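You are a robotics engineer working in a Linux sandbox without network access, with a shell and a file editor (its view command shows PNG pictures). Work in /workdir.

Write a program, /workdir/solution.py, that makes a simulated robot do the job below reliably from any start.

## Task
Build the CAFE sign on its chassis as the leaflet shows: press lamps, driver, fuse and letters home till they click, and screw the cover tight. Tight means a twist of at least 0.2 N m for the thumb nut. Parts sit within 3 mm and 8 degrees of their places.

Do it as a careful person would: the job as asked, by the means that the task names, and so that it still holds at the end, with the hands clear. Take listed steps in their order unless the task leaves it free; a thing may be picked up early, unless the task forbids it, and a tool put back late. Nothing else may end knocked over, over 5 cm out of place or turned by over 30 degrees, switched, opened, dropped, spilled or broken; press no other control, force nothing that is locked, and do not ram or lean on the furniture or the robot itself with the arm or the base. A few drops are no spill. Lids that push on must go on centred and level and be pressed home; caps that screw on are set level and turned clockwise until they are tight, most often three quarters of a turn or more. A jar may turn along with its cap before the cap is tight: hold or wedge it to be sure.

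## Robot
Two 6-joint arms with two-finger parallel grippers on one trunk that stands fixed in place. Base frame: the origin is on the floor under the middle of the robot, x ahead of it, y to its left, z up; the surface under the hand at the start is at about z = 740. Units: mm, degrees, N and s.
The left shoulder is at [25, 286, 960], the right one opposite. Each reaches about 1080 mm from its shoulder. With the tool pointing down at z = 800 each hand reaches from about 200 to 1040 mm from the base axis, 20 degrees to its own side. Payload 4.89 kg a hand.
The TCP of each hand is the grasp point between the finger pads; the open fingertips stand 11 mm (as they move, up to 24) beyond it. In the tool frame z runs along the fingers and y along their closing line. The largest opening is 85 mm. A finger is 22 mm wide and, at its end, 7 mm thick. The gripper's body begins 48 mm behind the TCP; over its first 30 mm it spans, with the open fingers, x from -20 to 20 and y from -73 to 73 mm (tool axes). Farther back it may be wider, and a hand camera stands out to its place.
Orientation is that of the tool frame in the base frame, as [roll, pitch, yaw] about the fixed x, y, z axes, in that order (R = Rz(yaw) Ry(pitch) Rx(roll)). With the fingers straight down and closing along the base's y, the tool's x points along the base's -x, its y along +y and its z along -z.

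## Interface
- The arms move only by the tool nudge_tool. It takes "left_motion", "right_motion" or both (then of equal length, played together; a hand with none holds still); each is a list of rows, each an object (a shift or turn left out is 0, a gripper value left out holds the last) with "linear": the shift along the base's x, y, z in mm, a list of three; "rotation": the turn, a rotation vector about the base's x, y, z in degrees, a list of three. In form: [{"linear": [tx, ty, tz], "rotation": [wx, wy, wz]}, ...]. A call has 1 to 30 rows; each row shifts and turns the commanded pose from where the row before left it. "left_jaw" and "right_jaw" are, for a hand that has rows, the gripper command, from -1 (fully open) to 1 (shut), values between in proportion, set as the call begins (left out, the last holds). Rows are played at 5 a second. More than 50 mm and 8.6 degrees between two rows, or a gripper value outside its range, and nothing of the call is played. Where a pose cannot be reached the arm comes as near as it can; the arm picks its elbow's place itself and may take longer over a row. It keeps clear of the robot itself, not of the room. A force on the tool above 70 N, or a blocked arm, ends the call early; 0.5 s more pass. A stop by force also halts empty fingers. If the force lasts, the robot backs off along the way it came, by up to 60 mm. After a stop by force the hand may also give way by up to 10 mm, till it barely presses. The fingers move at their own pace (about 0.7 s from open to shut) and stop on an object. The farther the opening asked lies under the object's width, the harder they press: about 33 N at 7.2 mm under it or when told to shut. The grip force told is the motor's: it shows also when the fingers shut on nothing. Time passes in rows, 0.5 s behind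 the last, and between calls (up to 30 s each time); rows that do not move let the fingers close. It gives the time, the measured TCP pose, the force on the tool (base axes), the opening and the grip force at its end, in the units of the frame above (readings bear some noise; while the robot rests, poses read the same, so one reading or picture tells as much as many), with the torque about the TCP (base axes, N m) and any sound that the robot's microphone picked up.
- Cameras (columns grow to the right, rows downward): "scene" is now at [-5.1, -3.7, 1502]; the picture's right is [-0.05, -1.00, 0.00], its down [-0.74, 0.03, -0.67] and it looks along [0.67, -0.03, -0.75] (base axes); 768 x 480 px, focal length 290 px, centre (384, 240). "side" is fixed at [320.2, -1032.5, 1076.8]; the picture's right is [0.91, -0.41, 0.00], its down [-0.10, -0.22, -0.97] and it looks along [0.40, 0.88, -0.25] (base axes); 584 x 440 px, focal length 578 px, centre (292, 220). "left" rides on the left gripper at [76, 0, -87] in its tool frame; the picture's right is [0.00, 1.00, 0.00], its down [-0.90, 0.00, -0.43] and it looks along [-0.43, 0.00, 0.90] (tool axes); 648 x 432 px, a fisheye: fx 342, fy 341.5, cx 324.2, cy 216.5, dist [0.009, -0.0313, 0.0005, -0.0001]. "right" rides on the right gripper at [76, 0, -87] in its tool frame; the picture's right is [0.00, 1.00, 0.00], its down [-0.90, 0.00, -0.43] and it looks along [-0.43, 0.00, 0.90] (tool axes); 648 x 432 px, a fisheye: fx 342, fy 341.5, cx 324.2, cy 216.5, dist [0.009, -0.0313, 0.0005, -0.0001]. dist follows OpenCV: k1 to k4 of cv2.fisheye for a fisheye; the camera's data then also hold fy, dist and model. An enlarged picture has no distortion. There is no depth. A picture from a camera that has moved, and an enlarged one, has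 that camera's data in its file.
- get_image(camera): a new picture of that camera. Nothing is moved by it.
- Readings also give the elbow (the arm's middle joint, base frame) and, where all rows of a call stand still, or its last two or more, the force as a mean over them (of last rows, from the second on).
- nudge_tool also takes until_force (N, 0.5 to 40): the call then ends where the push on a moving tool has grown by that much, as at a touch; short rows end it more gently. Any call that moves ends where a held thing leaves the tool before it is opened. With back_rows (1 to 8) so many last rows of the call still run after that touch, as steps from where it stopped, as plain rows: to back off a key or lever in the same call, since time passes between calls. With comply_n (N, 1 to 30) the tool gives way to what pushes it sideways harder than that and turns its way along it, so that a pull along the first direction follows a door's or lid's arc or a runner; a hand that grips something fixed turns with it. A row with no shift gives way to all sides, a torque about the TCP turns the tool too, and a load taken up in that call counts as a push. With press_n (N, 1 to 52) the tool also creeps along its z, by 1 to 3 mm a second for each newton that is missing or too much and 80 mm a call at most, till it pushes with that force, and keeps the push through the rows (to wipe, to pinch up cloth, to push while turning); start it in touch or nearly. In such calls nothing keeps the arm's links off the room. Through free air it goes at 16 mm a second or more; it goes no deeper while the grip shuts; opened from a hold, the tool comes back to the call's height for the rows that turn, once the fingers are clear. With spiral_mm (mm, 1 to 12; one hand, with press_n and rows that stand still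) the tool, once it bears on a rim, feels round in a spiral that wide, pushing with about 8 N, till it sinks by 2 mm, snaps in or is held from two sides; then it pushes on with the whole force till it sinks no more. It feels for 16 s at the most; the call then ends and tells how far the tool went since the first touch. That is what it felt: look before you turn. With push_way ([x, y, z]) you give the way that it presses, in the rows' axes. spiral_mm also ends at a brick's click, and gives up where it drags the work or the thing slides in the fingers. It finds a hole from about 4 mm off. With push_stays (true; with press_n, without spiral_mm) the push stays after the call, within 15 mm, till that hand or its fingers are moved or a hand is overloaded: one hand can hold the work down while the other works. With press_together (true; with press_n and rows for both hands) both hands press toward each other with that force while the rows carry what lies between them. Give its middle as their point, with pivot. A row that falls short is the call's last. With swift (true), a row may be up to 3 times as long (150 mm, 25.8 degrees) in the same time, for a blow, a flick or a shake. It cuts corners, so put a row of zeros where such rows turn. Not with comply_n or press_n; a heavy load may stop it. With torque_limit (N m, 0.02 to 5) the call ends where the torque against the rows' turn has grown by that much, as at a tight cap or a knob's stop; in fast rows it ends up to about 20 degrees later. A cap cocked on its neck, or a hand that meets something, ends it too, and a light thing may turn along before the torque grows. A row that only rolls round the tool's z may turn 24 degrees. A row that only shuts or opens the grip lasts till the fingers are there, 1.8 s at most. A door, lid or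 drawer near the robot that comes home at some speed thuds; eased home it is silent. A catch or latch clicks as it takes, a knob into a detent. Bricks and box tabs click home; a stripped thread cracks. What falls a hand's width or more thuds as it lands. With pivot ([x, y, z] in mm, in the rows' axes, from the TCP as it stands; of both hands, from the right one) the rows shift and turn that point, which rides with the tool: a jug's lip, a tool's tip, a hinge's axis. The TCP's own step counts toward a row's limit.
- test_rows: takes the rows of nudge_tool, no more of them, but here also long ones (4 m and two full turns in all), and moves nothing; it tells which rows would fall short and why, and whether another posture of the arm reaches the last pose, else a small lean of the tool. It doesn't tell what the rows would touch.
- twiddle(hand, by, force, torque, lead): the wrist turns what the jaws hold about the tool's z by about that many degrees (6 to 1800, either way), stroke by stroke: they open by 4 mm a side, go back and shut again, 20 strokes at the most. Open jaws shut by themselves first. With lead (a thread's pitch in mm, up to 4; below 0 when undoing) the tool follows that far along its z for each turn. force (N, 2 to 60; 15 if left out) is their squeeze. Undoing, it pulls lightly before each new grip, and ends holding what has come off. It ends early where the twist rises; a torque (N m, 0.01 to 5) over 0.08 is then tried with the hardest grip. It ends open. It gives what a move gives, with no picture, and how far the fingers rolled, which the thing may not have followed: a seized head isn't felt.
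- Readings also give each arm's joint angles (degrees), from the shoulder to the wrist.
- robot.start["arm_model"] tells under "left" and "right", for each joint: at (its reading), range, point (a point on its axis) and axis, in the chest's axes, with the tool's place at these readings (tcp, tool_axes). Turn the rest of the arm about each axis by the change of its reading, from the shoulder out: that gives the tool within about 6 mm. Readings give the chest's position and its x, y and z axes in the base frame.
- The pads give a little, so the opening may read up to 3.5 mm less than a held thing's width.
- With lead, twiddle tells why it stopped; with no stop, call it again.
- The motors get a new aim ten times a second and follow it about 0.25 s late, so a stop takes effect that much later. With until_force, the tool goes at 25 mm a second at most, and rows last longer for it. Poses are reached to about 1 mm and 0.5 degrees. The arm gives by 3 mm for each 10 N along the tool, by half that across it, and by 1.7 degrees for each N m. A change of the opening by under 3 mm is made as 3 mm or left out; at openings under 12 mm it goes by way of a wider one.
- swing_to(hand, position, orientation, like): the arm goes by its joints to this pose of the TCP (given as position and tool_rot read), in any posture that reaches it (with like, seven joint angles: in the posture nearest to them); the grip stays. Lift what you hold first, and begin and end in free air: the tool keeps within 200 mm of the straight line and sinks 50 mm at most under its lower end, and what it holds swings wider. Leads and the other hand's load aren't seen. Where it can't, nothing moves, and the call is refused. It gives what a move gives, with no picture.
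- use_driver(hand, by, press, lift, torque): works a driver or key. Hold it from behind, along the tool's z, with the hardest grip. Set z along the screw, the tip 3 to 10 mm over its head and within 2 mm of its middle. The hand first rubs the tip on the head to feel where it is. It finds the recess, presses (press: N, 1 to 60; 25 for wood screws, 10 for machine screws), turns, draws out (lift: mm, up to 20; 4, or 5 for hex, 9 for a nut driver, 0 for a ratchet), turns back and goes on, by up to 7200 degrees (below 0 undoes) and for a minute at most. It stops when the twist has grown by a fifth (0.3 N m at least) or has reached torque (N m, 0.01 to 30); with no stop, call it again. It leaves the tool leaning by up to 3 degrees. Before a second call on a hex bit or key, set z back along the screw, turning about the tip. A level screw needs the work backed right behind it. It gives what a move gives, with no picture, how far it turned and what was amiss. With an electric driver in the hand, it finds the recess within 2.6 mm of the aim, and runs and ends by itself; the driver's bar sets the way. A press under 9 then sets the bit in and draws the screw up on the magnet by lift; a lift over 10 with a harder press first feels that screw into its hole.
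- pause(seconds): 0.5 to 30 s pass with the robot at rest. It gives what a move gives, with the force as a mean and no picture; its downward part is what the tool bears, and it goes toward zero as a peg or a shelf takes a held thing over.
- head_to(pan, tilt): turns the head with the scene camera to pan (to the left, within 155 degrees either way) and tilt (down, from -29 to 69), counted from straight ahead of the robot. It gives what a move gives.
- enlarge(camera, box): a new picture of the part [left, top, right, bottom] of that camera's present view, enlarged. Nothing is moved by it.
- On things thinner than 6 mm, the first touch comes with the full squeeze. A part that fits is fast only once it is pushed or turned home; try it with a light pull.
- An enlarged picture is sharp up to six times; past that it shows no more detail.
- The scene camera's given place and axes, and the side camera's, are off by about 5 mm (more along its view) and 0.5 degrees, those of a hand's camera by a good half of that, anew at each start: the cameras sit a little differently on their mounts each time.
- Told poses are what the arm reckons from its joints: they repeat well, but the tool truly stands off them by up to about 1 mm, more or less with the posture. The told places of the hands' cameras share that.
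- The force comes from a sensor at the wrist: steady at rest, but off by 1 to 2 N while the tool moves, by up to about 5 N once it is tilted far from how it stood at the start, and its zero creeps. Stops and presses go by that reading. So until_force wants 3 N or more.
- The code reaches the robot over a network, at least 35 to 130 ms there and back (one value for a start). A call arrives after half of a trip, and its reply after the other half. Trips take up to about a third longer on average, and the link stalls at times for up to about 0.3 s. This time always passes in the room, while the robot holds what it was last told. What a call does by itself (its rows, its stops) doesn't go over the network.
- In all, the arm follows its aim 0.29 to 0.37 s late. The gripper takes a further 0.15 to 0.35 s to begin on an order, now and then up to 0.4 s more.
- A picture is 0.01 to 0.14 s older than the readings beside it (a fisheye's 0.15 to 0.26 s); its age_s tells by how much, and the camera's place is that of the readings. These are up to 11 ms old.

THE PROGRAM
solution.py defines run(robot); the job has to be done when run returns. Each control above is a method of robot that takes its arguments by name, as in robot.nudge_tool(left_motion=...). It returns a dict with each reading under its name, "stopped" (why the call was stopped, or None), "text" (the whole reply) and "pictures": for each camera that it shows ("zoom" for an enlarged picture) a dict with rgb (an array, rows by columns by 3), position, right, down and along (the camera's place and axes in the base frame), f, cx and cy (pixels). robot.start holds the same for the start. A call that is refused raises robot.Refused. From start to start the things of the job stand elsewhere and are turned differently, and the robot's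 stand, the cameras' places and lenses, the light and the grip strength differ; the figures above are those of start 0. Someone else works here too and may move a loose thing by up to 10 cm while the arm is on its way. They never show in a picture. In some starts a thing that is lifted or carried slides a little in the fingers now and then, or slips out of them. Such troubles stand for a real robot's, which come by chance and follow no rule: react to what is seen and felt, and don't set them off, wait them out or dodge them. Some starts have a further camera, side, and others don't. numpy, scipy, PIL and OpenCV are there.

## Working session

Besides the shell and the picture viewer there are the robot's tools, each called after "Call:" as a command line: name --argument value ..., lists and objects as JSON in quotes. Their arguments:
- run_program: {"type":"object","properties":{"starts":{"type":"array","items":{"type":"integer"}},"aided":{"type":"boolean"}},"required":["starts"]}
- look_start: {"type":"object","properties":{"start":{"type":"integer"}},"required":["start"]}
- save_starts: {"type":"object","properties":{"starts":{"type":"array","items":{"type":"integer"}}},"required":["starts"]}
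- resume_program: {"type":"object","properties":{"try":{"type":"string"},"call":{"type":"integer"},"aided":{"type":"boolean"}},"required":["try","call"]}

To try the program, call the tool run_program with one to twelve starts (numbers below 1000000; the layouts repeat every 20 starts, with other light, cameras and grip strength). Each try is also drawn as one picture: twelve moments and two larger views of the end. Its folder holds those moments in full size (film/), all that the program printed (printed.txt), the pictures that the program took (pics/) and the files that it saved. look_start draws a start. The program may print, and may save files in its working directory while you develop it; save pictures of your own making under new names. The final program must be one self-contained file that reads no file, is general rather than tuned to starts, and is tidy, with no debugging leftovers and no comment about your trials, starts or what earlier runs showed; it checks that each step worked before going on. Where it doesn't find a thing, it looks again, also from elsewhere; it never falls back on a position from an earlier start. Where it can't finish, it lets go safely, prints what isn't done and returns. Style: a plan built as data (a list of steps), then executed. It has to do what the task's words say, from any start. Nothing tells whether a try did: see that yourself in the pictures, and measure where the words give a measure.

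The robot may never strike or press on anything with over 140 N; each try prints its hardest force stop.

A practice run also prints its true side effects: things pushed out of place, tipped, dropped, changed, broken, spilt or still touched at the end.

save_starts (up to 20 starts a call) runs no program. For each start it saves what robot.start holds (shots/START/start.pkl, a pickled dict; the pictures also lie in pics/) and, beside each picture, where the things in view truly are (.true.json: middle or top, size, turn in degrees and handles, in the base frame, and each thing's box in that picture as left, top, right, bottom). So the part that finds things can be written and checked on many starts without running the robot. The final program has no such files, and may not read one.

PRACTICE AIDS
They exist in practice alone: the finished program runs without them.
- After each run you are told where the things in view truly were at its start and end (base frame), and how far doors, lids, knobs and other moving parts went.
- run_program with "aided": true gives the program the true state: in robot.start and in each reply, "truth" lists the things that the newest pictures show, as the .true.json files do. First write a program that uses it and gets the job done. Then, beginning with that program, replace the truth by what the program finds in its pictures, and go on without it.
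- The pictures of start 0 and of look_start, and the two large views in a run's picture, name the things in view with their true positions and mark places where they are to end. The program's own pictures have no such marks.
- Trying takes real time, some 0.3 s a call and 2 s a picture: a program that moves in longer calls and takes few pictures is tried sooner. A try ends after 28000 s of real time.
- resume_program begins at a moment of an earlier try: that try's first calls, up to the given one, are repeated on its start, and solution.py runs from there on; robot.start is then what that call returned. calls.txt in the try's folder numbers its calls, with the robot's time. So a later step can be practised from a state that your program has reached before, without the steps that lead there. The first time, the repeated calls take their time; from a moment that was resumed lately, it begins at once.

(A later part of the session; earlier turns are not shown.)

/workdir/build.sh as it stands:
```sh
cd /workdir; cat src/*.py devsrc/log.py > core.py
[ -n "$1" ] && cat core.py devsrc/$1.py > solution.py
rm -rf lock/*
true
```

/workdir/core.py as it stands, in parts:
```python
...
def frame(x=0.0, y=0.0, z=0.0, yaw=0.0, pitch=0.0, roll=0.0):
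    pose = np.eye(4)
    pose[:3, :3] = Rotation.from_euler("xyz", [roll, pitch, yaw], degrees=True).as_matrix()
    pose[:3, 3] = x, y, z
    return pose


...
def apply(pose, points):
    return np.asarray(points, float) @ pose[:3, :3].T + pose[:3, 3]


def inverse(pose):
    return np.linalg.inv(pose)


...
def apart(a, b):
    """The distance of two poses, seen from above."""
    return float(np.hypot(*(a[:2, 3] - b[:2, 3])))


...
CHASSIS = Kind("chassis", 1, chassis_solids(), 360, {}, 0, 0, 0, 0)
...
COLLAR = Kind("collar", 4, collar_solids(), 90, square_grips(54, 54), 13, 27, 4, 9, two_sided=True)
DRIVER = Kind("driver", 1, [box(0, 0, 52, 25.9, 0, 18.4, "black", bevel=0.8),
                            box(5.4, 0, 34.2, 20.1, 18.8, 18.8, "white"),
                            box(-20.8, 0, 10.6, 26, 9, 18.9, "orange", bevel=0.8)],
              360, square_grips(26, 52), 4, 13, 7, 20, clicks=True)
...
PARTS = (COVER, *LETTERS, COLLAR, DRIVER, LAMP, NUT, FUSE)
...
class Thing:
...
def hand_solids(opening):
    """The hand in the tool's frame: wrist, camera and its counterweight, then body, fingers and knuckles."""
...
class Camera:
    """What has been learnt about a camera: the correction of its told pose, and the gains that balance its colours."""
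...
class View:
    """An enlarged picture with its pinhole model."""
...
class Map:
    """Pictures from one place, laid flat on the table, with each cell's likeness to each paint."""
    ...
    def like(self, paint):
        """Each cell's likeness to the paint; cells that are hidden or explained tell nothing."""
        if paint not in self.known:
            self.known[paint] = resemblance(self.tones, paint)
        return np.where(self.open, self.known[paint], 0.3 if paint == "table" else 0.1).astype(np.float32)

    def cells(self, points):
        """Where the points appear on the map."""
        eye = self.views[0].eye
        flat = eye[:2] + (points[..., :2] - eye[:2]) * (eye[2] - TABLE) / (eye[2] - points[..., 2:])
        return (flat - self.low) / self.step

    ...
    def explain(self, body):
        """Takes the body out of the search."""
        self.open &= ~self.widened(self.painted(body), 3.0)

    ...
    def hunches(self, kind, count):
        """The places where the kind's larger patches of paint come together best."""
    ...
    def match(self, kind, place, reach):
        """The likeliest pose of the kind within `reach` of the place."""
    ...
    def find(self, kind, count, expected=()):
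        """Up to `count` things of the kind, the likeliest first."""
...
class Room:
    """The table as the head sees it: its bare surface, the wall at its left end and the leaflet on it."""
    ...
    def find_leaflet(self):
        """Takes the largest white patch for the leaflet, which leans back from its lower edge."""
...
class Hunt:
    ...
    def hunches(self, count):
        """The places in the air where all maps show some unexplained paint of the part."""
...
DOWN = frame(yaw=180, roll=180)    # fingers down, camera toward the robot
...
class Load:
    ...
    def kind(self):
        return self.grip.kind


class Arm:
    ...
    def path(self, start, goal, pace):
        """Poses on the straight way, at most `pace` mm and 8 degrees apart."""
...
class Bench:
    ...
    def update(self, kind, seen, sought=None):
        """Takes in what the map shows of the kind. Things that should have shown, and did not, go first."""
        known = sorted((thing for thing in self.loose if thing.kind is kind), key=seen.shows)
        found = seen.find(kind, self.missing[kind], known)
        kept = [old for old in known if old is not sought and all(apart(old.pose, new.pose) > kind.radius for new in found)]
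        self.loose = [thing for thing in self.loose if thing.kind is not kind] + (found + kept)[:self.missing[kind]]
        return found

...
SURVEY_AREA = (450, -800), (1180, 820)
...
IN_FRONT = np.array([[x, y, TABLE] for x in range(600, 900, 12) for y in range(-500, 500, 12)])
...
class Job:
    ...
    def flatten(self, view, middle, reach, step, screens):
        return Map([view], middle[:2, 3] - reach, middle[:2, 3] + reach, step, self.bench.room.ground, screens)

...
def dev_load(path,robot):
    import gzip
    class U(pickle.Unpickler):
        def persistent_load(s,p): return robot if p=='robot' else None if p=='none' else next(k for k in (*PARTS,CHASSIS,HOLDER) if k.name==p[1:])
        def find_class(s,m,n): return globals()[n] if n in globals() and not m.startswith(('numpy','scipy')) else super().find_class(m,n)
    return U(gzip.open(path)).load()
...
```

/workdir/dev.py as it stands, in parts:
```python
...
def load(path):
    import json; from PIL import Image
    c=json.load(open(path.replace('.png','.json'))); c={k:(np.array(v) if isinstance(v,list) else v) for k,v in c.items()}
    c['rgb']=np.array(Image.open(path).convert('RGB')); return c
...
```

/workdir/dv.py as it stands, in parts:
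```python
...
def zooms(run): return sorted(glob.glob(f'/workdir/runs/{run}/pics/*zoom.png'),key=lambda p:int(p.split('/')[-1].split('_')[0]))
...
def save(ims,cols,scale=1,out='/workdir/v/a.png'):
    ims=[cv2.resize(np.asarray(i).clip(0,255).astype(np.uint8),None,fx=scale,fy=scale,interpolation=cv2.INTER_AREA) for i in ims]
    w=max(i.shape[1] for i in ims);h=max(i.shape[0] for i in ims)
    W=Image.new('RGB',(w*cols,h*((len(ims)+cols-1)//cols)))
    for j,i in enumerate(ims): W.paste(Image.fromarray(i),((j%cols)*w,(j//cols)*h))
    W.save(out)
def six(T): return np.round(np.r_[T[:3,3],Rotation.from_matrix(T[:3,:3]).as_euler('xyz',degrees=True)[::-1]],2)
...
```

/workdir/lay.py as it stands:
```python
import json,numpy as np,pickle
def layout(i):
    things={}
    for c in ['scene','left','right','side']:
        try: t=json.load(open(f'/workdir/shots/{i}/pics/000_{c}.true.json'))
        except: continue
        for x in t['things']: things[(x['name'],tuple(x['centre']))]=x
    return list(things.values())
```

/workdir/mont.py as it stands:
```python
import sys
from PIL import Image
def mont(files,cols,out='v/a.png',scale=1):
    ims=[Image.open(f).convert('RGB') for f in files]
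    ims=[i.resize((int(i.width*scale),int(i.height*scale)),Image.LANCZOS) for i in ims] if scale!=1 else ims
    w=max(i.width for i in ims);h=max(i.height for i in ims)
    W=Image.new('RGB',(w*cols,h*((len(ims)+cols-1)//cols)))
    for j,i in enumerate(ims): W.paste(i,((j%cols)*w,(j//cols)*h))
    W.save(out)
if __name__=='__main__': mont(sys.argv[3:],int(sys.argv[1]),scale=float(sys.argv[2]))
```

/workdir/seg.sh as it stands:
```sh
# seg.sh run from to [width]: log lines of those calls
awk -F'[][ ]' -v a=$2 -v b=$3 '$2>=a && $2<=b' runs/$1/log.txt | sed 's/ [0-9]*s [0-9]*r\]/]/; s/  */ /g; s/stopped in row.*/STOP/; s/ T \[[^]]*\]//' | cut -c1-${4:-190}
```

```bash
cd /workdir; sh seg.sh 018_start515 228 262 230; echo; sh seg.sh 018_start501 336 358 230
```

```text
[228] . l 14 [-262.0, 427.1, 316.6] {} -> [380.2, 379.5, 1149.9] [179.8, 0.0, 179.9] F [0.0, -0.5, 0.4] w 62.8 
[229] . r 12 [263.1, 332.1, -317.0] {'t_jaw': -0.6} -> [641.9, -47.1, 832.7] [-179.9, -0.4, -135.1] F [0.0, -0.8, 0.7] w 68.8 
[230] spotted collar [654.61, -42.11, 740.0, 20.38, 0.0, 0.0] 0.61 expected [642.46, -47.71, 740.0, 44.8, 0.0, 0.0]
[230] collar 3 route right 0 0 [654.61, -42.11, 740.0, 20.38, 0.0, 0.0] True [36.0, 31.0, 22.0, 180.0, 0.0, 0.0] 1.3
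[231] . r 4 [12.7, 5.0, -0.1] {'t_jaw': -0.6} -> [655.3, -42.8, 832.9] [-179.9, 0.4, -159.5] F [-0.8, -0.2, 1.1] w 68.8 
[232] spotted collar [641.34, -8.13, 740.0, 33.28, 0.0, 0.0] 0.54 expected [654.61, -42.11, 740.0, 20.38, 0.0, 0.0]
[232] collar 3 route right 0 0 [641.34, -8.13, 740.0, 33.28, 0.0, 0.0] True [36.0, 31.0, 22.0, 180.0, 0.0, 0.0] 1.3
[233] . r 2 [-14.0, 34.7, -0.3] {'t_jaw': -0.6} -> [640.8, -8.0, 832.3] [-180.0, 0.1, -147.0] F [-0.5, -0.8, 0.4] w 68.8 
[234] spotted collar [629.35, 10.26, 740.0, 32.82, 0.0, 0.0] 0.63 expected [641.34, -8.13, 740.0, 33.28, 0.0, 0.0]
[234] collar 3 route right 0 0 [629.35, 10.26, 740.0, 32.82, 0.0, 0.0] True [36.0, 31.0, 22.0, 180.0, 0.0, 0.0] 1.3
[235] . r 1 [-11.5, 18.3, 0.3] {'t_jaw': -0.6} -> [629.3, 10.0, 832.5] [-180.0, 0.1, -147.0] F [-0.2, 0.0, 0.5] w 68.8 
[236] spotted collar [631.16, 7.17, 740.0, 33.05, 0.0, 0.0] 0.63 expected [629.35, 10.26, 740.0, 32.82, 0.0, 0.0]
[236] collar 3 route right 270 0 [653.0, -50.44, 740.0, 39.01, 0.0, 0.0] True [36.0, 31.0, 22.0, -90.0, 0.0, 0.0] 1.6
[237] . r 11 [23.7, -60.4, 0.1] {'t_jaw': -0.6} -> [653.7, -49.9, 832.3] [179.9, 0.0, 129.1] F [-0.2, 0.7, 0.8] w 68.8 
[238] spotted collar [631.44, 5.84, 740.0, 32.7, 0.0, 0.0] 0.64 expected [653.0, -50.44, 740.0, 39.01, 0.0, 0.0]
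[238] TROUBLE the collar is gone from its place
[239] . r 12 [-273.7, -330.1, 317.7] {} -> [380.2, -379.6, 1150.7] [-180.0, 0.2, 179.8] F [0.0, -0.1, 0.1] w 68.8 
[243] survey [800.09, -50.92, 740.0, -83.59, 0.0, 0.0] 0.79 wall 624.0 [[956.49, 34.0, 740.0, -5.13, 22.0, -0.0]] [('cover', 652, 168, 93, 0.85), ('letter C', 630, -336, 90, 0.8), ('letter A', 741, -352, 153, 0.78), ('letter F', 8
[243] collar 3 route right 0 0 [635.41, -5.03, 740.0, 32.39, 0.0, 0.0] True [36.0, 31.0, 22.0, 180.0, 0.0, 0.0] 1.3
[244] . r 13 [255.2, 374.6, -318.1] {'t_jaw': -0.6} -> [635.2, -5.8, 832.1] [179.8, -0.4, -147.6] F [-0.5, -0.6, 0.8] w 68.8 
[245] spotted collar [632.08, 6.28, 740.0, 33.08, 0.0, 0.0] 0.63 expected [635.41, -5.03, 740.0, 32.39, 0.0, 0.0]
[246] . r 1 [-3.1, 12.1, -33.2] {} -> [632.9, 5.8, 804.5] [-179.1, 0.0, -147.2] F [-0.4, 0.5, 1.5] w 69.2 
[247] . r 1 [-0.8, 0.5, -5.6] {} -> [630.7, 6.6, 793.3] [179.2, 0.0, -146.6] F [0.2, 0.1, 1.1] w 68.8 
[248] . r 1 [1.4, -0.3, 5.6] {} -> [632.3, 6.8, 799.4] [-179.9, 0.0, -147.1] F [-0.6, -0.9, 0.4] w 68.8 
[249] . r 6 [-0.2, -0.5, -26.5] {'force': 5.0} -> [632.6, 6.5, 784.1] [-179.9, -0.1, -147.1] F [-0.3, -0.5, 2.0] w 68.8 STOP
[249] TROUBLE the fingers met something on their way to the collar
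[250] . r 2 [0.0, 0.0, 48.3] {} -> [632.4, 6.4, 832.0] [-179.9, 0.0, -146.6] F [-0.3, -0.2, 0.7] w 68.8 
[251] . r 13 [-252.4, -386.4, 318.0] {} -> [380.0, -380.3, 1150.8] [179.7, 0.3, 179.7] F [0.0, -0.1, 0.6] w 68.8 
[255] survey [800.08, -50.84, 740.0, -83.58, 0.0, 0.0] 0.79 wall 624.0 [[956.78, 34.0, 740.0, -4.97, 22.0, -0.0]] [('collar', 632, 6, 33, 0.63), ('cover', 652, 168, 93, 0.85), ('letter C', 630, -336, 90, 0.8), ('letter A', 741, -3
[256] . r 14 [265.7, 403.5, -255.8] {'t_jaw': -1.0} -> [646.3, 23.0, 895.0] [-179.9, -0.3, 70.0] F [-0.1, -1.0, 0.8] w 85.2 
[257] . r 1 [0.0, 0.0, 0.0] {} -> [646.3, 23.2, 894.7] [-179.8, -0.2, 70.0] F [-0.1, -0.5, 0.6] w 85.2 
[259] . r 14 [-40.9, -28.2, 0.3] {'t_jaw': -1.0} -> [605.8, -5.0, 894.6] [-179.8, -0.3, -179.8] F [-0.3, -0.6, 0.8] w 85.2 
[260] . r 1 [0.0, 0.0, 0.0] {} -> [605.5, -5.0, 894.6] [180.0, -0.2, -179.9] F [-0.8, -0.9, 1.0] w 85.2 
[262] . r 14 [40.2, -28.2, 0.4] {'t_jaw': -1.0} -> [646.3, -33.0, 894.6] [179.7, 0.3, -70.1] F [-0.3, -0.2, 1.0] w 85.2 

[336] fit sign # 79 [0.18, 0.34, -0.1, 0.1, 0.1, 0.26] q 0.86 [824.89, -50.23, 739.9, 116.35, 0.1, 0.26]
[336] (aside) [-1.15, -1.32, -0.13, -0.01, 0.31, 0.01]
[336] fit letter F # 79 [-0.05, -0.91, -1.52, -0.03, -0.35, 0.01] q 0.64 
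[337] . r 4 [-0.4, 0.6, -16.4] {'force': 5.0} -> [781.2, -30.9, 827.7] [179.5, -0.2, -63.8] F [0.3, -0.2, 0.0] w 54.0 
[338] fit sign # 80 [-0.28, -0.35, 0.09, 0.02, 0.07, 0.24] q 0.88 [825.33, -50.33, 740.09, 116.37, 0.07, 0.24]
[339] (aside) [-0.57, -0.47, 0.43, -0.03, -0.39, -0.04]
[339] fit letter F # 81 [-0.05, -0.27, -0.07, -0.06, -0.55, -0.05] q 0.71 
[339] off at hover [0.3, -0.05, 13.11, 0.19, -0.62, 0.15]
[340] . r 1 [-0.2, -0.1, -2.1] {} -> [781.1, -30.5, 825.8] [179.8, -0.9, -64.3] F [1.1, -0.2, -0.1] w 54.0 
[341] . r 9 [-0.1, -0.5, -12.7] {'force': 3.5} -> [781.4, -31.8, 818.2] [179.8, -0.9, -63.8] F [0.8, -0.4, 0.9] w 54.0 STOP
[341] touched at [-0.96, -0.02, 3.62, 0.19, 0.08, -0.14]
[342] . r 15 [0.0, 0.0, -14.0] {'force': 28} -> [781.2, -30.8, 814.8] [-179.8, -1.5, -63.7] F [-3.6, -0.3, 18.6] w 54.0 
[343] . r 1 [0.0, 0.0, 5.3] {} -> [781.4, -31.0, 815.0] [-180.0, -1.3, -63.8] F [-2.2, -0.1, 9.8] w 54.0 
[344] . r 1 [0.0, 0.0, 2.7] {} -> [781.2, -31.3, 815.2] [-179.9, -1.1, -63.7] F [1.2, 0.6, 5.9] w 54.0 
[345] . r 1 [0.0, 0.0, 1.5] {} -> [781.6, -31.3, 815.5] [179.9, -1.0, -63.8] F [0.1, -0.4, 3.2] w 54.0 
[345] pushed to [-0.65, -0.49, 0.92, 0.19, 0.18, -0.24] False
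[346] . r 12 [0.0, 0.0, -11.9] {'force': 30} -> [781.4, -31.0, 814.7] [-179.7, -1.4, -63.8] F [-3.1, -0.6, 24.3] w 54.0 
[347] . r 1 [0.0, 0.0, 7.0] {} -> [781.4, -31.0, 814.8] [-179.8, -1.4, -63.8] F [0.4, 0.8, 11.6] w 54.0 
[348] . r 1 [0.0, 0.0, 3.2] {} -> [781.6, -31.2, 815.1] [-179.9, -1.1, -63.7] F [-0.7, 1.1, 6.5] w 54.0 
[349] . r 1 [0.0, 0.0, 1.7] {} -> [781.1, -31.2, 815.3] [-180.0, -1.0, -63.8] F [1.4, -0.7, 3.1] w 54.0 
[349] pressed 30 0.72 False
[350] . r 15 [0.0, 0.0, -14.1] {'force': 38} -> [781.4, -30.9, 814.6] [-179.8, -1.3, -63.8] F [-6.1, -1.5, 26.5] w 54.0 
[351] . r 1 [0.0, 0.0, 7.7] {} -> [781.3, -30.9, 814.8] [-179.8, -1.3, -63.8] F [0.2, 0.8, 13.6] w 54.0 
[352] . r 1 [0.0, 0.0, 3.8] {} -> [781.5, -31.0, 815.0] [-180.0, -1.1, -63.7] F [-0.6, 0.9, 6.8] w 54.0 
[353] . r 1 [0.0, 0.0, 1.8] {} -> [781.1, -31.6, 815.4] [179.9, -1.0, -63.8] F [-0.4, -0.4, 3.1] w 54.0 
[353] pressed 38 0.82 False
[354] TROUBLE 45 is not a number from 0.5 to 40
[355] . r 2 [0.0, 0.0, 31.1] {} -> [781.0, -31.7, 844.8] [179.8, -0.9, -63.8] F [0.7, -0.5, -1.3] w 54.0 
[356] . r 15 [-90.1, -95.9, 1.6] {} -> [691.4, -127.4, 846.2] [-180.0, -0.8, 179.7] F [0.8, -0.2, -0.9] w 54.0 
[357] . r 14 [-0.5, -0.2, -68.8] {'force': 5.0} -> [690.8, -127.4, 777.6] [179.5, -0.8, 179.8] F [0.9, -0.6, 0.3] w 54.0 
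[358] . r 7 [0.1, -0.2, -12.2] {'force': 3.5} -> [691.4, -127.6, 770.0] [180.0, -0.8, 179.3] F [0.6, -0.9, 1.9] w 54.0 STOP
```

```bash
cd /workdir; grep -h "survey" runs/018_start513/log.txt | cut -c1-900; ls runs/018_start513 runs/018_start513/pics | head -60; cat pic.py; cat t3.py; cat t6.py
```

```text
[7 6s 18r] survey [704.58, 74.87, 740.0, -71.84, 0.0, 0.0] 0.91 wall 752.0 [[944.71, 57.0, 740.0, -8.13, 22.0, -0.0]] [('cover', 584, 495, 92, 0.83), ('letter C', 868, -235, 48, 0.8), ('letter A', 751, -211, 127, 0.75), ('letter F', 641, -171, -57, 0.77), ('letter E', 714, -320, -25, 0.72), ('collar', 737, 472, 32, 0.81), ('collar', 889, 510, 51, 0.8), ('collar', 820, 327, 22, 0.79), ('collar', 938, 363, -2, 0.74), ('lamp', 657, 350, 33, 0.77), ('lamp', 685, 278, 17, 0.76), ('lamp', 548, -161, 74, 0.73), ('lamp', 604, 293, 96, 0.72), ('nut', 561, -43, 10, 0.72), ('nut', 639, -259, 1, 0.67), ('fuse', 831, -363, 0, 0.8)]
[26 37s 69r] survey [705.99, 79.68, 740.0, -72.12, 0.0, 0.0] 0.91 wall 758.0 [[946.08, 60.0, 740.0, -8.57, 22.0, 0.0]] [('cover', 588, 501, 92, 0.84), ('letter C', 867, -232, 47, 0.8), ('letter A', 751, -207, 127, 0.76), ('letter F', 641, -166, -58, 0.76), ('letter E', 713, -316, -26, 0.73), ('collar', 742, 476, 32, 0.82), ('collar', 894, 513, 50, 0.8), ('collar', 823, 330, 22, 0.8), ('collar', 941, 366, -2, 0.75), ('lamp', 688, 283, 17, 0.76), ('lamp', 660, 355, 34, 0.76), ('lamp', 548, -156, 74, 0.73), ('lamp', 607, 298, 95, 0.73), ('nut', 562, -38, 10, 0.72), ('nut', 639, -253, 1, 0.68), ('fuse', 828, -360, 0, 0.81)]
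[110 149s 295r] survey [706.11, 79.02, 740.0, -72.12, 0.0, 0.0] 0.82 wall 758.0 [[946.11, 60.0, 740.0, -8.55, 22.0, 0.0]] [('cover', 588, 501, 92, 0.85), ('letter C', 867, -232, 47, 0.8), ('letter A', 751, -207, 127, 0.76), ('letter F', 641, -166, -57, 0.76), ('letter E', 713, -316, -26, 0.74), ('collar', 741, 476, 32, 0.81), ('collar', 894, 513, 50, 0.81), ('collar', 823, 330, 22, 0.8), ('collar', 941, 366, -2, 0.76), ('nut', 562, -38, 10, 0.72), ('nut', 639, -253, 1, 0.69), ('fuse', 829, -359, 0, 0.8)]
[114 149s 306r] survey [705.86, 79.62, 740.0, -72.11, 0.0, 0.0] 0.82 wall 758.0 [[946.04, 60.0, 740.0, -8.56, 22.0, 0.0]] [('cover', 588, 501, 92, 0.84), ('letter C', 866, -232, 47, 0.8), ('letter A', 751, -207, 127, 0.76), ('letter F', 641, -166, -58, 0.76), ('letter E', 712, -316, -26, 0.73), ('collar', 742, 476, 32, 0.81), ('collar', 894, 513, 50, 0.8), ('collar', 823, 330, 22, 0.8), ('collar', 941, 366, -2, 0.75), ('nut', 562, -38, 10, 0.71), ('nut', 639, -253, 1, 0.68), ('fuse', 829, -359, 0, 0.8)]
runs/018_start513:
calls.txt
film
film.png
fits.pkl
hunts.pkl
log.txt
pics
printed.txt
solution.py
state_105.gz
state_215.gz
state_235.gz
state_254.gz
state_275.gz
state_293.gz
state_311.gz
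state_332.gz
state_357.gz
state_378.gz
state_399.gz
state_418.gz
state_438.gz
state_44.gz
state_459.gz
state_64.gz
state_84.gz

runs/018_start513/pics:
000_left.json
000_left.png
000_right.json
000_right.png
000_scene.json
000_scene.png
000_side.json
000_side.png
005_scene.json
005_scene.png
006_zoom.json
006_zoom.png
007_zoom.json
007_zoom.png
008_zoom.json
008_zoom.png
012_zoom.json
012_zoom.png
015_zoom.json
015_zoom.png
019_zoom.json
019_zoom.png
024_zoom.json
024_zoom.png
028_zoom.json
028_zoom.png
031_zoom.json
031_zoom.png
034_zoom.json
034_zoom.png
038_zoom.json
# pic.py run call... : path of the picture taken at (or last before) that call
import sys,re,glob
def path(run,call):
    L=open(f'/workdir/runs/{run}/calls.txt').read().splitlines()
    n=sum('enlarge' in l for l in L if re.match(r'\s*\d+',l) and int(re.match(r'\s*(\d+)',l)[1])<=call)
    return sorted(glob.glob(f'/workdir/runs/{run}/pics/*zoom.png'),key=lambda p:int(p.split('/')[-1].split('_')[0]))[n-1]
if __name__=='__main__': print(*[path(sys.argv[1],int(c)) for c in sys.argv[2:]])
from dv import *
import json
np.set_printoptions(suppress=True,linewidth=150,precision=2)
NAME={'chassis':'sign chassis','cover':'driver cover','collar':'letter collar','lamp':'lamp module','driver':'lamp driver','fuse':'fuse cartridge'}
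ground=np.array([[x,y,740.] for x in range(600,900,12) for y in range(-500,500,12)])
ims=[]
for s in (0,2,4,6,8,9,13,18):
    Z=zooms(f'009_start{s}'); L=layout(s); t=time.time()
    m=Map([View(load(z)) for z in Z[:3]],(450,-780),(1150,800),2.0,ground,[(x,frame(380,y,1150,180,0,180)) for y in (380,-380) for x in hand_solids(85)])
    t1=time.time()-t; out=[]
    im=(np.dstack([m.like('table'),m.like('white'),m.like('black')+m.like('slate')*.5])*255).clip(0,255).astype(np.uint8)
    room=Room(m)
    for kind in (CHASSIS,*PARTS):
        if kind is COVER: room.find_leaflet(); out.append(f'wall {room.wall} leaflet {six(room.leaflet[0][1])} {np.ptp(room.leaflet[0][0].outline,axis=0)}'); im[~m.open]//=2
        if kind is CHASSIS:
            c=Map(m.views,(450,-780),(1150,800),5.0,ground).match(CHASSIS,np.array([780.,0]),400); c=m.sharpen(m.match(CHASSIS,c.pose[:2,3],30)); m.explain(c.body)
        for th in ([c] if kind is CHASSIS else m.find(kind,kind.count+1)):
            T=[x for x in L if x['name']==NAME.get(kind.name,'letter face')]
            x=min(T,key=lambda x:np.hypot(*(x['centre'][:2]-th.pose[:2,3]))); d=th.pose[:2,3]-x['centre'][:2]
            (th.score<.7 or kind is CHASSIS) and out.append(f"{kind.name[-6:]} {th.score:.2f} "+(f"({d[0]:.0f},{d[1]:.0f},{wrap(yaw_of(th.pose)-x['yaw'],kind.period or 1):.0f})" if np.hypot(*d)<30 else f'?{th.pose[:2,3].round()}'))
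            cv2.circle(im,tuple(int(c) for c in m.cells(th.pose[:3,3])),3,(255,255,0),-1)
    print(s,round(t1,1),round(time.time()-t,1),'; '.join(out)); ims.append(im[::-1,::-1].transpose(1,0,2))
save(ims,2,.9)
# offline planner check on all layouts (scene start pictures give the room)
from core import *
import pickle,sys,time
from lay import layout
KIND={'driver cover':COVER,'letter collar':COLLAR,'lamp module':LAMP,'lamp driver':DRIVER,'fuse cartridge':FUSE}
ground=np.array([[x,y,740.] for x in range(600,900,12) for y in range(-500,500,12)])
def bench(s):
    st=pickle.load(open(f'shots/{s}/start.pkl','rb')); arms=[Arm(None,h,st) for h in ('left','right')]; b=Bench(arms)
    L=layout(s); k=0
    for t in L:
        p=frame(*t['centre'][:2],TABLE,t['yaw'])
        if 'chassis' in t['name']: b.sign.pose=p
        elif t['name']=='letter face': b.loose.append(Thing(LETTERS[k],p)); k+=1
        else: b.loose.append(Thing(KIND[t['name']],p))
    m=Map([View(st['pictures']['scene'],Camera())],(450,-780),(1200,800),2.0,ground); b.room=Room(m); m.explain(b.sign.body); m.open&=~m.widened(m.painted(b.sign.body),15); b.room.find_leaflet()
    return b
if __name__=='__main__':
  for s in map(int,sys.argv[1:]):
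    b=bench(s); t=time.time(); out=[]
    sh=b.pull(PLAN); out.append(str(sh)); b.sign.pose=shifted(b.sign.pose,*(sh or (0,0)))
    for step in PLAN:
        if step.kind is NUT: out.append('nut:'+str(len(b.options(NUT,b.sign.pose@step.seat,play=8)))); continue
        o=step.name[-6:].replace(' ','')+':'
        try:
            for i in range(4):
                r=b.route(step.kind,step.seat); o+=f'{r.grip.arm.side[0]}{r.grip.tilt or ""}({r.cost:.0f})'
                if r.seats: b.loose.remove(r.thing); break
                r.thing.pose=r.goal
        except Trouble as e: o+='!!'+str(e)
        b.add_to_sign(step.kind,step.seat); out.append(o)
    print(s,round(time.time()-t),'wall',b.room.wall,[np.round(p[:2,3]).tolist() for _,p in b.room.leaflet],' '.join(out))
```

```bash
cd /workdir; python3 mont.py 3 0.75 runs/018_start513/pics/006_zoom.png runs/018_start513/pics/007_zoom.png runs/018_start513/pics/008_zoom.png $(python3 pic.py 018_start515 230 234 245); sh seg.sh 018_start515 255 290 200 | grep -v "^\[[0-9]*\] \. "; grep survey runs/018_start515/log.txt | head -2 | cut -c1-700; cat dv.py dev.py lay.py
```

```text
[255] survey [800.08, -50.84, 740.0, -83.58, 0.0, 0.0] 0.79 wall 624.0 [[956.78, 34.0, 740.0, -4.97, 22.0, -0.0]] [('collar', 632, 6, 33, 0.63), ('cover', 652, 168, 93, 0.85), ('letter C', 630, -336, 
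[264] hunt collar [635. -5. 740.] None -> [653.1 -51.4 754.3] up [-0. 0.01 1. ] score 1.08
[273] hunt collar [653. -51. 754.] 38.18 -> [652.7 -51.7 754.2] up [-0. -0. -1.] score 1.05
[273] righting left 0 14 [0. 0. 3.3] [54. 54. 28.] [652.7, -51.74, 763.41, 125.23, -0.21, -179.78] [594.0, -144.0, 740.0, -45.0, 0.0, 0.0] 3.38
[7 6s 19r] survey [801.69, -58.56, 740.0, -84.27, 0.0, 0.0] 0.91 wall 614.0 [[959.36, 23.0, 740.0, -5.86, 22.0, 0.0]] [('cover', 657, 161, 92, 0.86), ('letter C', 628, -342, 89, 0.81), ('letter A', 738, -359, 152, 0.78), ('letter F', 856, -325, -120, 0.79), ('letter E', 544, -335, -155, 0.75), ('collar', 777, 372, 27, 0.83), ('collar', 645, 379, 43, 0.82), ('collar', 631, -1, 32, 0.8), ('collar', 767, 216, 36, 0.79), ('driver', 542, 29, -160, 0.78), ('lamp', 653, -162, 0, 0.75), ('lamp', 548, 81, 90, 0.75), ('lamp', 565, 222, 81, 0.71), ('lamp', 552, -174, 29, 0.71), ('nut', 664, -219, 10, 0.68), ('nut', 805, -493, 0, 0.64), ('fuse', 908, -426, 0, 0.78)]
[26 38s 75r] survey [799.92, -50.35, 740.0, -83.63, 0.0, 0.0] 0.91 wall 624.0 [[956.67, 34.0, 740.0, -5.11, 22.0, -0.0]] [('cover', 652, 168, 93, 0.85), ('letter C', 630, -336, 90, 0.81), ('letter A', 741, -352, 153, 0.78), ('letter F', 858, -317, -120, 0.79), ('letter E', 547, -330, -154, 0.75), ('collar', 769, 380, 28, 0.82), ('collar', 638, 385, 44, 0.82), ('collar', 629, 5, 33, 0.8), ('collar', 761, 224, 37, 0.79), ('driver', 540, 34, -160, 0.77), ('lamp', 653, -156, 0, 0.75), ('lamp', 545, 86, 91, 0.72), ('lamp', 560, 227, 82, 0.72), ('lamp', 552, -169, 30, 0.71), ('nut', 665, -212, 19, 0.69), ('nut', 809, -485, 21, 0.64), ('fuse', 911, -416, 0, 0.79)]
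import glob,json,pickle,time,sys
from core import *
from dev import load
from lay import layout
from PIL import Image
I=np.eye(4)
def zooms(run): return sorted(glob.glob(f'/workdir/runs/{run}/pics/*zoom.png'),key=lambda p:int(p.split('/')[-1].split('_')[0]))
def own(kind): return [(s,I) for s in kind.solids]
def toolof(view): # tool pose from told camera
    C=np.eye(4); C[:3,:3]=np.array([[0,1,0],[-.9033,0,-.429],[-.429,0,.9033]]).T; C[:3,3]=[76.5,0,-86.6]
    return view.told@inverse(C)
def hand(tool,w): return [(s,tool) for s in hand_solids(w)[3:]]
def draw(view,items,screens=(),reach=1.0,img=None):
    im=np.ascontiguousarray(view.rgb.clip(0,255).astype(np.uint8)) if img is None else img
    for body,pose,scr in items:
        p,_,_=outline_of(view,body,pose,scr,1.5)
        for u in view.project(p): cv2.circle(im,(int(round(u[0]*16)),int(round(u[1]*16))),12,(255,0,255),-1,cv2.LINE_AA,4)
    return im
def save(ims,cols,scale=1,out='/workdir/v/a.png'):
    ims=[cv2.resize(np.asarray(i).clip(0,255).astype(np.uint8),None,fx=scale,fy=scale,interpolation=cv2.INTER_AREA) for i in ims]
    w=max(i.shape[1] for i in ims);h=max(i.shape[0] for i in ims)
    W=Image.new('RGB',(w*cols,h*((len(ims)+cols-1)//cols)))
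    for j,i in enumerate(ims): W.paste(Image.fromarray(i),((j%cols)*w,(j//cols)*h))
    W.save(out)
def six(T): return np.round(np.r_[T[:3,3],Rotation.from_matrix(T[:3,:3]).as_euler('xyz',degrees=True)[::-1]],2)
def calib(views,pose,body,reaches=(6,3,1.5,.8,.6),w=85):
    mount=I; guess=pose
    for reach in reaches:
        for v in views: v.pose=v.told@mount
        E=[trace(v,body,pose,reach,hand(toolof(v),w),2.0) for v in views]
        c=solve(lambda c:np.concatenate([e.errors(guess@frame(c[0],c[1],0,c[2]),e.view.told@frame(*c[3:])) for e in E]),[10,10,3,3,3,3,.4,.4,.4],reach/5)
        pose=guess@frame(c[0],c[1],0,c[2]); mount=frame(*c[3:])
    for v in views: v.pose=v.told@mount
    return pose,mount,E
import numpy as np, pickle
from scipy.spatial.transform import Rotation as Rot
def Rof(rpy): return Rot.from_euler('xyz',rpy,degrees=True).as_matrix()
DOWN=np.diag([-1.,1,-1])
def Rz(a): return Rot.from_euler('z',a,degrees=True).as_matrix()
def Ry(a): return Rot.from_euler('y',a,degrees=True).as_matrix()
def Rx(a): return Rot.from_euler('x',a,degrees=True).as_matrix()
class D:
    def __init__(s,robot):
        s.r=robot; s.last=robot.start; s.n=0
        if 'left_position' not in s.last: s.last=robot.pause(seconds=0.5)
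        s.cmd={h:s.pose(h) for h in ('left','right')}
    def pose(s,h): return np.array(s.last[h+'_position']),Rof(s.last[h+'_tool_rot'])
    def show(s,h,tag=''):
        l=s.last
        print(tag,'t',l['clock'],l[h+'_position'],l[h+'_tool_rot'],'F',l[h+'_ft_force'],'T',l[h+'_ft_torque'],'w',l[h+'_gripper_width'],l[h+'_gripper_force'],'stop',l['stopped'],{k:v for k,v in l.items() if not k.startswith(('left_','right_','chest','head','pictures','text','clock','stopped','truth','left joints','right joints','stops so'))})
    def rows(s,h,rows,jaw=None,**k):
        a={h+'_motion':rows}
        if jaw is not None: a[h+'_jaw']=jaw
        s.last=s.r.nudge_tool(**a,**k)
        if s.last['stopped'] or k: s.cmd[h]=s.pose(h)
        else:
            p,R=s.cmd[h]
            for r in rows: p=p+r.get('linear',np.zeros(3)); R=Rot.from_rotvec(r.get('rotation',np.zeros(3)),degrees=True).as_matrix()@R
            s.cmd[h]=(p,R)
        return s.last
    def go(s,h,p,R=None,jaw=None,step=40,**k):
        p0,R0=s.cmd[h]
        if R is None: R=R0
        d=np.array(p)-p0; w=Rot.from_matrix(R@R0.T).as_rotvec(degrees=True)
        n=int(max(1,np.ceil(np.linalg.norm(d)/step),np.ceil(np.linalg.norm(w)/8)))
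        while n>0:
            m=min(n,30)
            s.rows(h,[{'linear':list(d/n),'rotation':list(w/n)}]*m,jaw,**k)
            d=d*(1-m/n); w=w*(1-m/n); n-=m
        return s.last
    def jaw(s,h,w):
        return s.rows(h,[{'linear':[0,0,0]}],float(np.clip(1-2*w/85,-1,1)))
    def pic(s,c,box=None):
        r=s.r.get_image(camera=c) if box is None else s.r.enlarge(camera=c,box=[int(x) for x in box])
        return r['pictures'][c if box is None else 'zoom']
def project(c,P):
    P=np.atleast_2d(np.array(P,float))-c['position']
    x,y,z=P@np.array(c['right']),P@np.array(c['down']),P@np.array(c['along'])
    if c.get('model')=='fisheye':
        r=np.hypot(x,y)+1e-9; t=np.arctan2(r,z); k=c['dist']
        td=t*(1+k[0]*t**2+k[1]*t**4+k[2]*t**6+k[3]*t**8)
        return np.c_[c['cx']+c['f']*td*x/r,c['cy']+c['fy']*td*y/r]
    return np.c_[c['cx']+c['f']*x/z,c['cy']+c['f']*y/z]
def handcam(d,h):
    p,R=d.pose(h)
    return dict(position=p+R@[76.5,0,-86.6],right=R@[0,1,0],down=R@[-.9033,0,-.429],along=R@[-.429,0,.9033],f=342,fy=341.5,cx=324.2,cy=216.5,dist=[0.009,-0.0313,0.0005,-0.0001],model='fisheye')
def zoom(d,h,P,rad):
    c=handcam(d,h); uv=project(c,P)[0]; s=max(54,342*rad/np.linalg.norm(np.array(P)-c['position']))
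    u=np.clip(uv[0],s,648-s); v=np.clip(uv[1],min(s,216),max(432-s,216))
    return d.pic(h,[u-s,max(0,v-s),u+s,min(432,v+s)])
def load(path):
    import json; from PIL import Image
    c=json.load(open(path.replace('.png','.json'))); c={k:(np.array(v) if isinstance(v,list) else v) for k,v in c.items()}
    c['rgb']=np.array(Image.open(path).convert('RGB')); return c
def ortho(c,z,x0,x1,y0,y1,s=1.0):
    import cv2
    xs=np.arange(x1,x0,-s); ys=np.arange(y1,y0,-s)
    X,Y=np.meshgrid(xs,ys,indexing='ij'); uv=project(c,np.c_[X.ravel(),Y.ravel(),np.full(X.size,z)]).reshape(*X.shape,2).astype(np.float32)
    return cv2.remap(c['rgb'],uv[...,0]-.5,uv[...,1]-.5,cv2.INTER_LINEAR)

def expid():
    import os
    for k in range(100):
        try: os.mkdir(f'/workdir/lock/{k}'); return k
        except FileExistsError: pass
def truth(d,h,name,near):
    T=[t for t in d.r.get_image(camera=h)['truth'] if name in t['name']]
    return min(T,key=lambda t:np.linalg.norm(np.array(t['centre'][:2])-near[:2]))
def tip(w): return 10.5+np.sqrt(57.5**2-(37-(85.4-w)/2)**2)-44
def pick(d,h,name,xy,dyaw,w,ztip,yaw=None):
    R=d.cmd[h][1]
    d.go(h,[xy[0],xy[1],860],None if yaw is None else Rz(yaw)@DOWN,jaw=max(-1,1-2*(w+20)/85))
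    if yaw is None:
        t=truth(d,h,name,np.array(xy)); xy=t['centre']; R=Rz(t['yaw']+dyaw)@DOWN
        d.go(h,[xy[0],xy[1],860],R)
    d.go(h,[xy[0],xy[1],740+ztip+tip(w)]); d.jaw(h,0); d.show(h,'grip '+name)
    d.go(h,[xy[0],xy[1],860]); zoom(d,h,d.cmd[h][0]-[0,0,18],max(35,w*.8))
import json,numpy as np,pickle
def layout(i):
    things={}
    for c in ['scene','left','right','side']:
        try: t=json.load(open(f'/workdir/shots/{i}/pics/000_{c}.true.json'))
        except: continue
        for x in t['things']: things[(x['name'],tuple(x['centre']))]=x
    return list(things.values())
```

View /workdir/v/a.png

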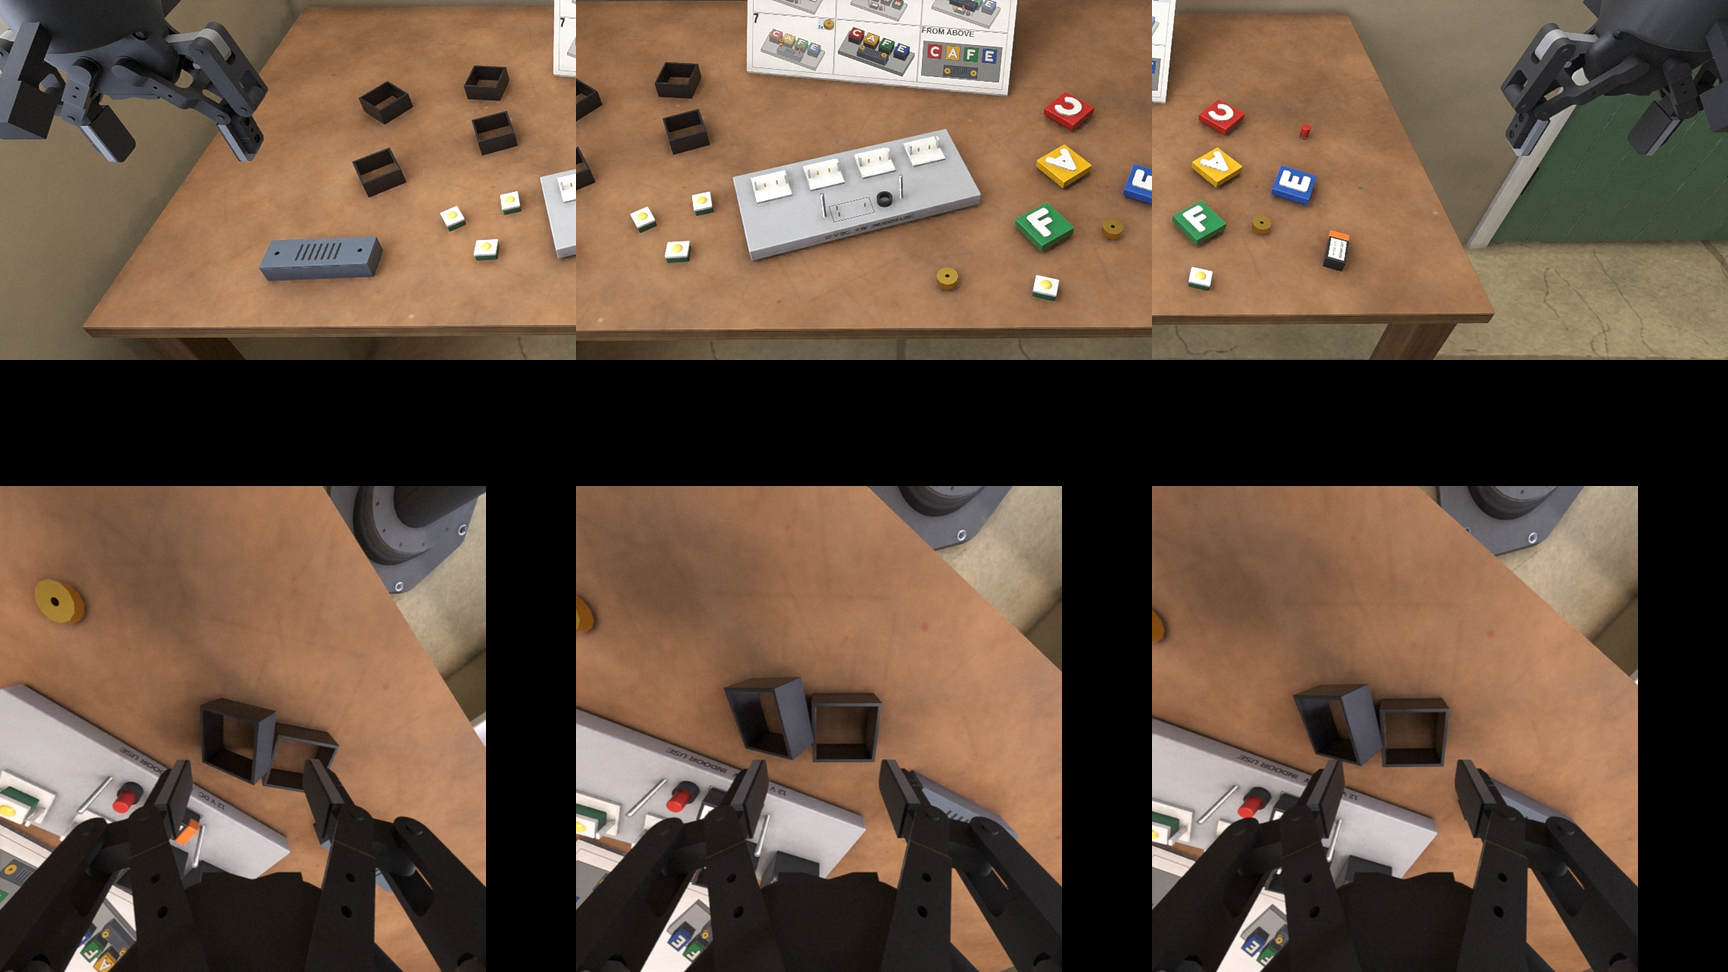

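```bash
cd /workdir; sh seg.sh 018_start515 160 229 170 | grep -v "^\[[0-9]*\] \. \| fit \|aside\|hover\|touched\|pushed"
```

```text
[160] spotted fuse [909.11, -414.01, 740.0, -0.0, 0.0, 0.0] 0.82 expected [911.35, -416.0, 740.0, 0.0, 0.0, 0.0]
[178] DONE fuse
[178] collar 1 route left 0 0 [769.36, 380.04, 740.0, 27.88, 0.0, 0.0] True [-108.0, 31.0, 22.0, 0.0, 0.0, 0.0] 0.7
[181] spotted collar [773.48, 377.72, 740.0, 27.74, 0.0, 0.0] 0.71 expected [769.36, 380.04, 740.0, 27.88, 0.0, 0.0]
[198] DONE collar 1
[198] collar 2 route left 0 0 [642.96, 383.28, 740.0, 42.01, 0.0, 0.0] True [-36.0, 31.0, 22.0, 0.0, 0.0, 0.0] 1.2
[200] spotted collar [641.65, 385.59, 740.0, 43.73, 0.0, 0.0] 0.71 expected [642.96, 383.28, 740.0, 42.01, 0.0, 0.0]
[216] DONE collar 2
[216] collar 3 route left 270 0 [764.93, 221.49, 740.0, 36.77, 0.0, 0.0] False [642.0, -48.0, 740.0, 45.0, 0.0, 0.0] 3.5
[218] spotted collar [763.9, 221.31, 740.0, 36.6, 0.0, 0.0] 0.68 expected [764.93, 221.49, 740.0, 36.77, 0.0, 0.0]
[226] collar 3 route right 0 0 [642.46, -47.71, 740.0, 44.8, 0.0, 0.0] True [36.0, 31.0, 22.0, 180.0, 0.0, 0.0] 1.3
```

```bash
cd /workdir; sh build.sh; cat > t30.py <<'E'
from dv import *
run='018_start513'
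Z=zooms(run)[:3]
views=[View(load(z),Camera()) for z in Z]
hands=[(s,frame(380,y,1150)@DOWN) for y in (380,-380) for s in hand_solids(85)]
m=Map(views,*SURVEY_AREA,2.0,IN_FRONT,hands)
room=Room(m)
print(m.hunches(DRIVER,8).round())
t=m.match(DRIVER,np.array([592.,-352]),20); print(six(t.pose),t.score)
c=m.cells(np.array([592.,-352,750])).astype(int)
sl=np.s_[c[1]-30:c[1]+30,c[0]-30:c[0]+30]
ims=[np.dstack([m.like(p)[sl]]*3)*255 for p in ('black','white','orange','table')]+[np.dstack([m.open[sl]]*3)*255]
save(ims,5,5)
E
python3 t30.py
```

```text
[[ 960. -118.]
 [ 971.  -39.]
 [ 979.   47.]
 [ 999.   87.]
 [1161.   35.]
 [1161.  -75.]
 [1133. -106.]
 [ 684.   32.]]
[ 594. -352.  740.  160.    0.    0.] 0.7739848494529724
```

```bash
cd /workdir; cat > t30.py <<'E'
from dv import *
run='018_start513'
Z=zooms(run)[:3]
views=[View(load(z),Camera()) for z in Z]
hands=[(s,frame(380,y,1150)@DOWN) for y in (380,-380) for s in hand_solids(85)]
m=Map(views,*SURVEY_AREA,2.0,IN_FRONT,hands)
room=Room(m); m.explain(Thing(CHASSIS,frame(704.58,74.87,740,-71.84)).body); room.find_leaflet()
for k in PARTS[:6]: m.find(k,k.count)
H=m.hunches(DRIVER,8)
for h in H: t=m.match(DRIVER,h,22); print(h.round(),six(t.pose)[[0,1,3]],round(t.score,2))
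ims=[np.dstack([m.like(p) for p in ('orange','white','black')])*255+m.open[...,None]*40]
save([ims[0][::-1,::-1].transpose(1,0,2)],1,1.5)
E
python3 t30.py
cat > t31.py <<'E'
from dv import *
import core,re
from pic import path
run='018_start515'
class R: start=None; Refused=Exception
for st,call in ((178,181),(198,200),(216,218)):
    job=dev_load(f'runs/{run}/state_{st}.gz',None); b=job.bench
    print(st,[(t.kind.name,*six(t.pose)[[0,1,3]].round(),round(t.score,2)) for t in b.loose if t.kind is COLLAR])
E
python3 t31.py
```

```text
[1161.   35.] [1138.54   13.47   90.  ] 0.29
[1149.  -75.] [1126.72  -56.88    0.  ] 0.32
[ 960. -130.] [ 937.56 -140.05  -10.  ] 0.45
[1137. -114.] [1152.9  -118.29 -150.  ] 0.27
[ 605. -355.] [ 594.89 -352.68  160.  ] 0.77
[ 609. -552.] [ 592.83 -529.72  -60.  ] 0.32
[1113.  260.] [1127.25  272.09  -80.  ] 0.39
[1133.  189.] [1128.96  185.16   10.  ] 0.32
178 [('collar', np.float64(769.0), np.float64(380.0), np.float64(28.0), 0.82), ('collar', np.float64(637.0), np.float64(385.0), np.float64(44.0), 0.81), ('collar', np.float64(629.0), np.float64(5.0), np.float64(33.0), 0.79), ('collar', np.float64(761.0), np.float64(224.0), np.float64(37.0), 0.79)]
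198 [('collar', np.float64(643.0), np.float64(383.0), np.float64(42.0), 0.64), ('collar', np.float64(732.0), np.float64(262.0), np.float64(41.0), 0.63), ('collar', np.float64(765.0), np.float64(221.0), np.float64(37.0), 0.61)]
216 [('collar', np.float64(732.0), np.float64(264.0), np.float64(37.0), 0.6), ('collar', np.float64(765.0), np.float64(221.0), np.float64(37.0), 0.61)]
```

View /workdir/v/a.png

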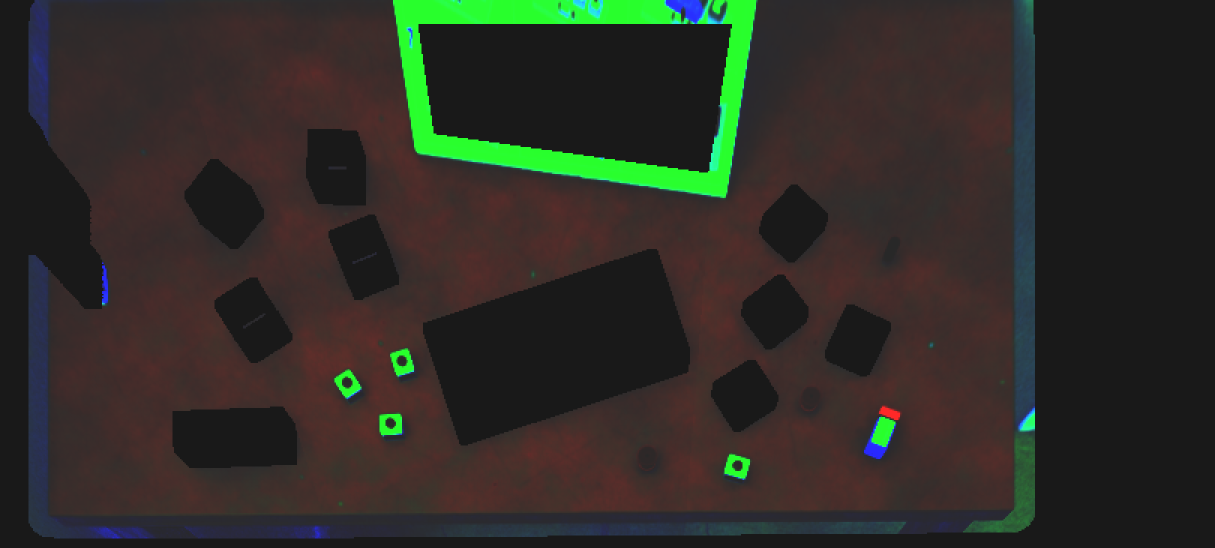

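```bash
cd /workdir; cat > t31.py <<'E'
from dv import *
import core,re
from pic import path
run='018_start515'
ims=[]
for st,call in ((178,181),(198,200),(216,218)):
    job=dev_load(f'runs/{run}/state_{st}.gz',None); b=job.bench; arm=job.arms[0]
    v=View(load(path(run,call)),arm.camera)
    tool=v.told@inverse(arm.camera_seat)
    fingers=[(s,tool) for s in hand_solids(68)[3:]]
    thing=min((t for t in b.loose if t.kind is COLLAR),key=lambda t:apart(t.pose,tool)); kind=COLLAR
    seen=job.flatten(v,thing.pose,150+kind.radius,1+kind.radius/70,fingers)
    seen.explain(b.sign.body+[p for o in b.loose if o.kind is not kind for p in o.body])
    im=(np.dstack([seen.like('table'),seen.like('black'),seen.like('black')])*215+seen.open[...,None]*40).astype(np.uint8).copy()
    for f in b.update(kind,seen,thing):
        print(call,six(f.pose)[[0,1,3]],round(f.score,2))
        for s,p in f.body: cv2.polylines(im,[cv2.convexHull(seen.cells(apply(p,s.corners)).astype(np.int32))],True,(255,255,0),1)
    ims+=[v.rgb,cv2.resize(im[::-1,::-1].transpose(1,0,2),None,fx=2.5,fy=2.5)]
save(ims[::2]+ims[1::2],3,.8)
E
python3 t31.py
```

```text
181 [773.48 377.72  27.74] 0.7
181 [731.94 262.23  41.46] 0.63
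181 [642.96 383.28  42.01] 0.62
181 [764.93 221.49  36.77] 0.6
200 [641.65 385.59  43.73] 0.7
200 [732.49 263.69  36.63] 0.6
218 [763.9  221.31  36.6 ] 0.69
218 [733.32 262.33  36.78] 0.59
```

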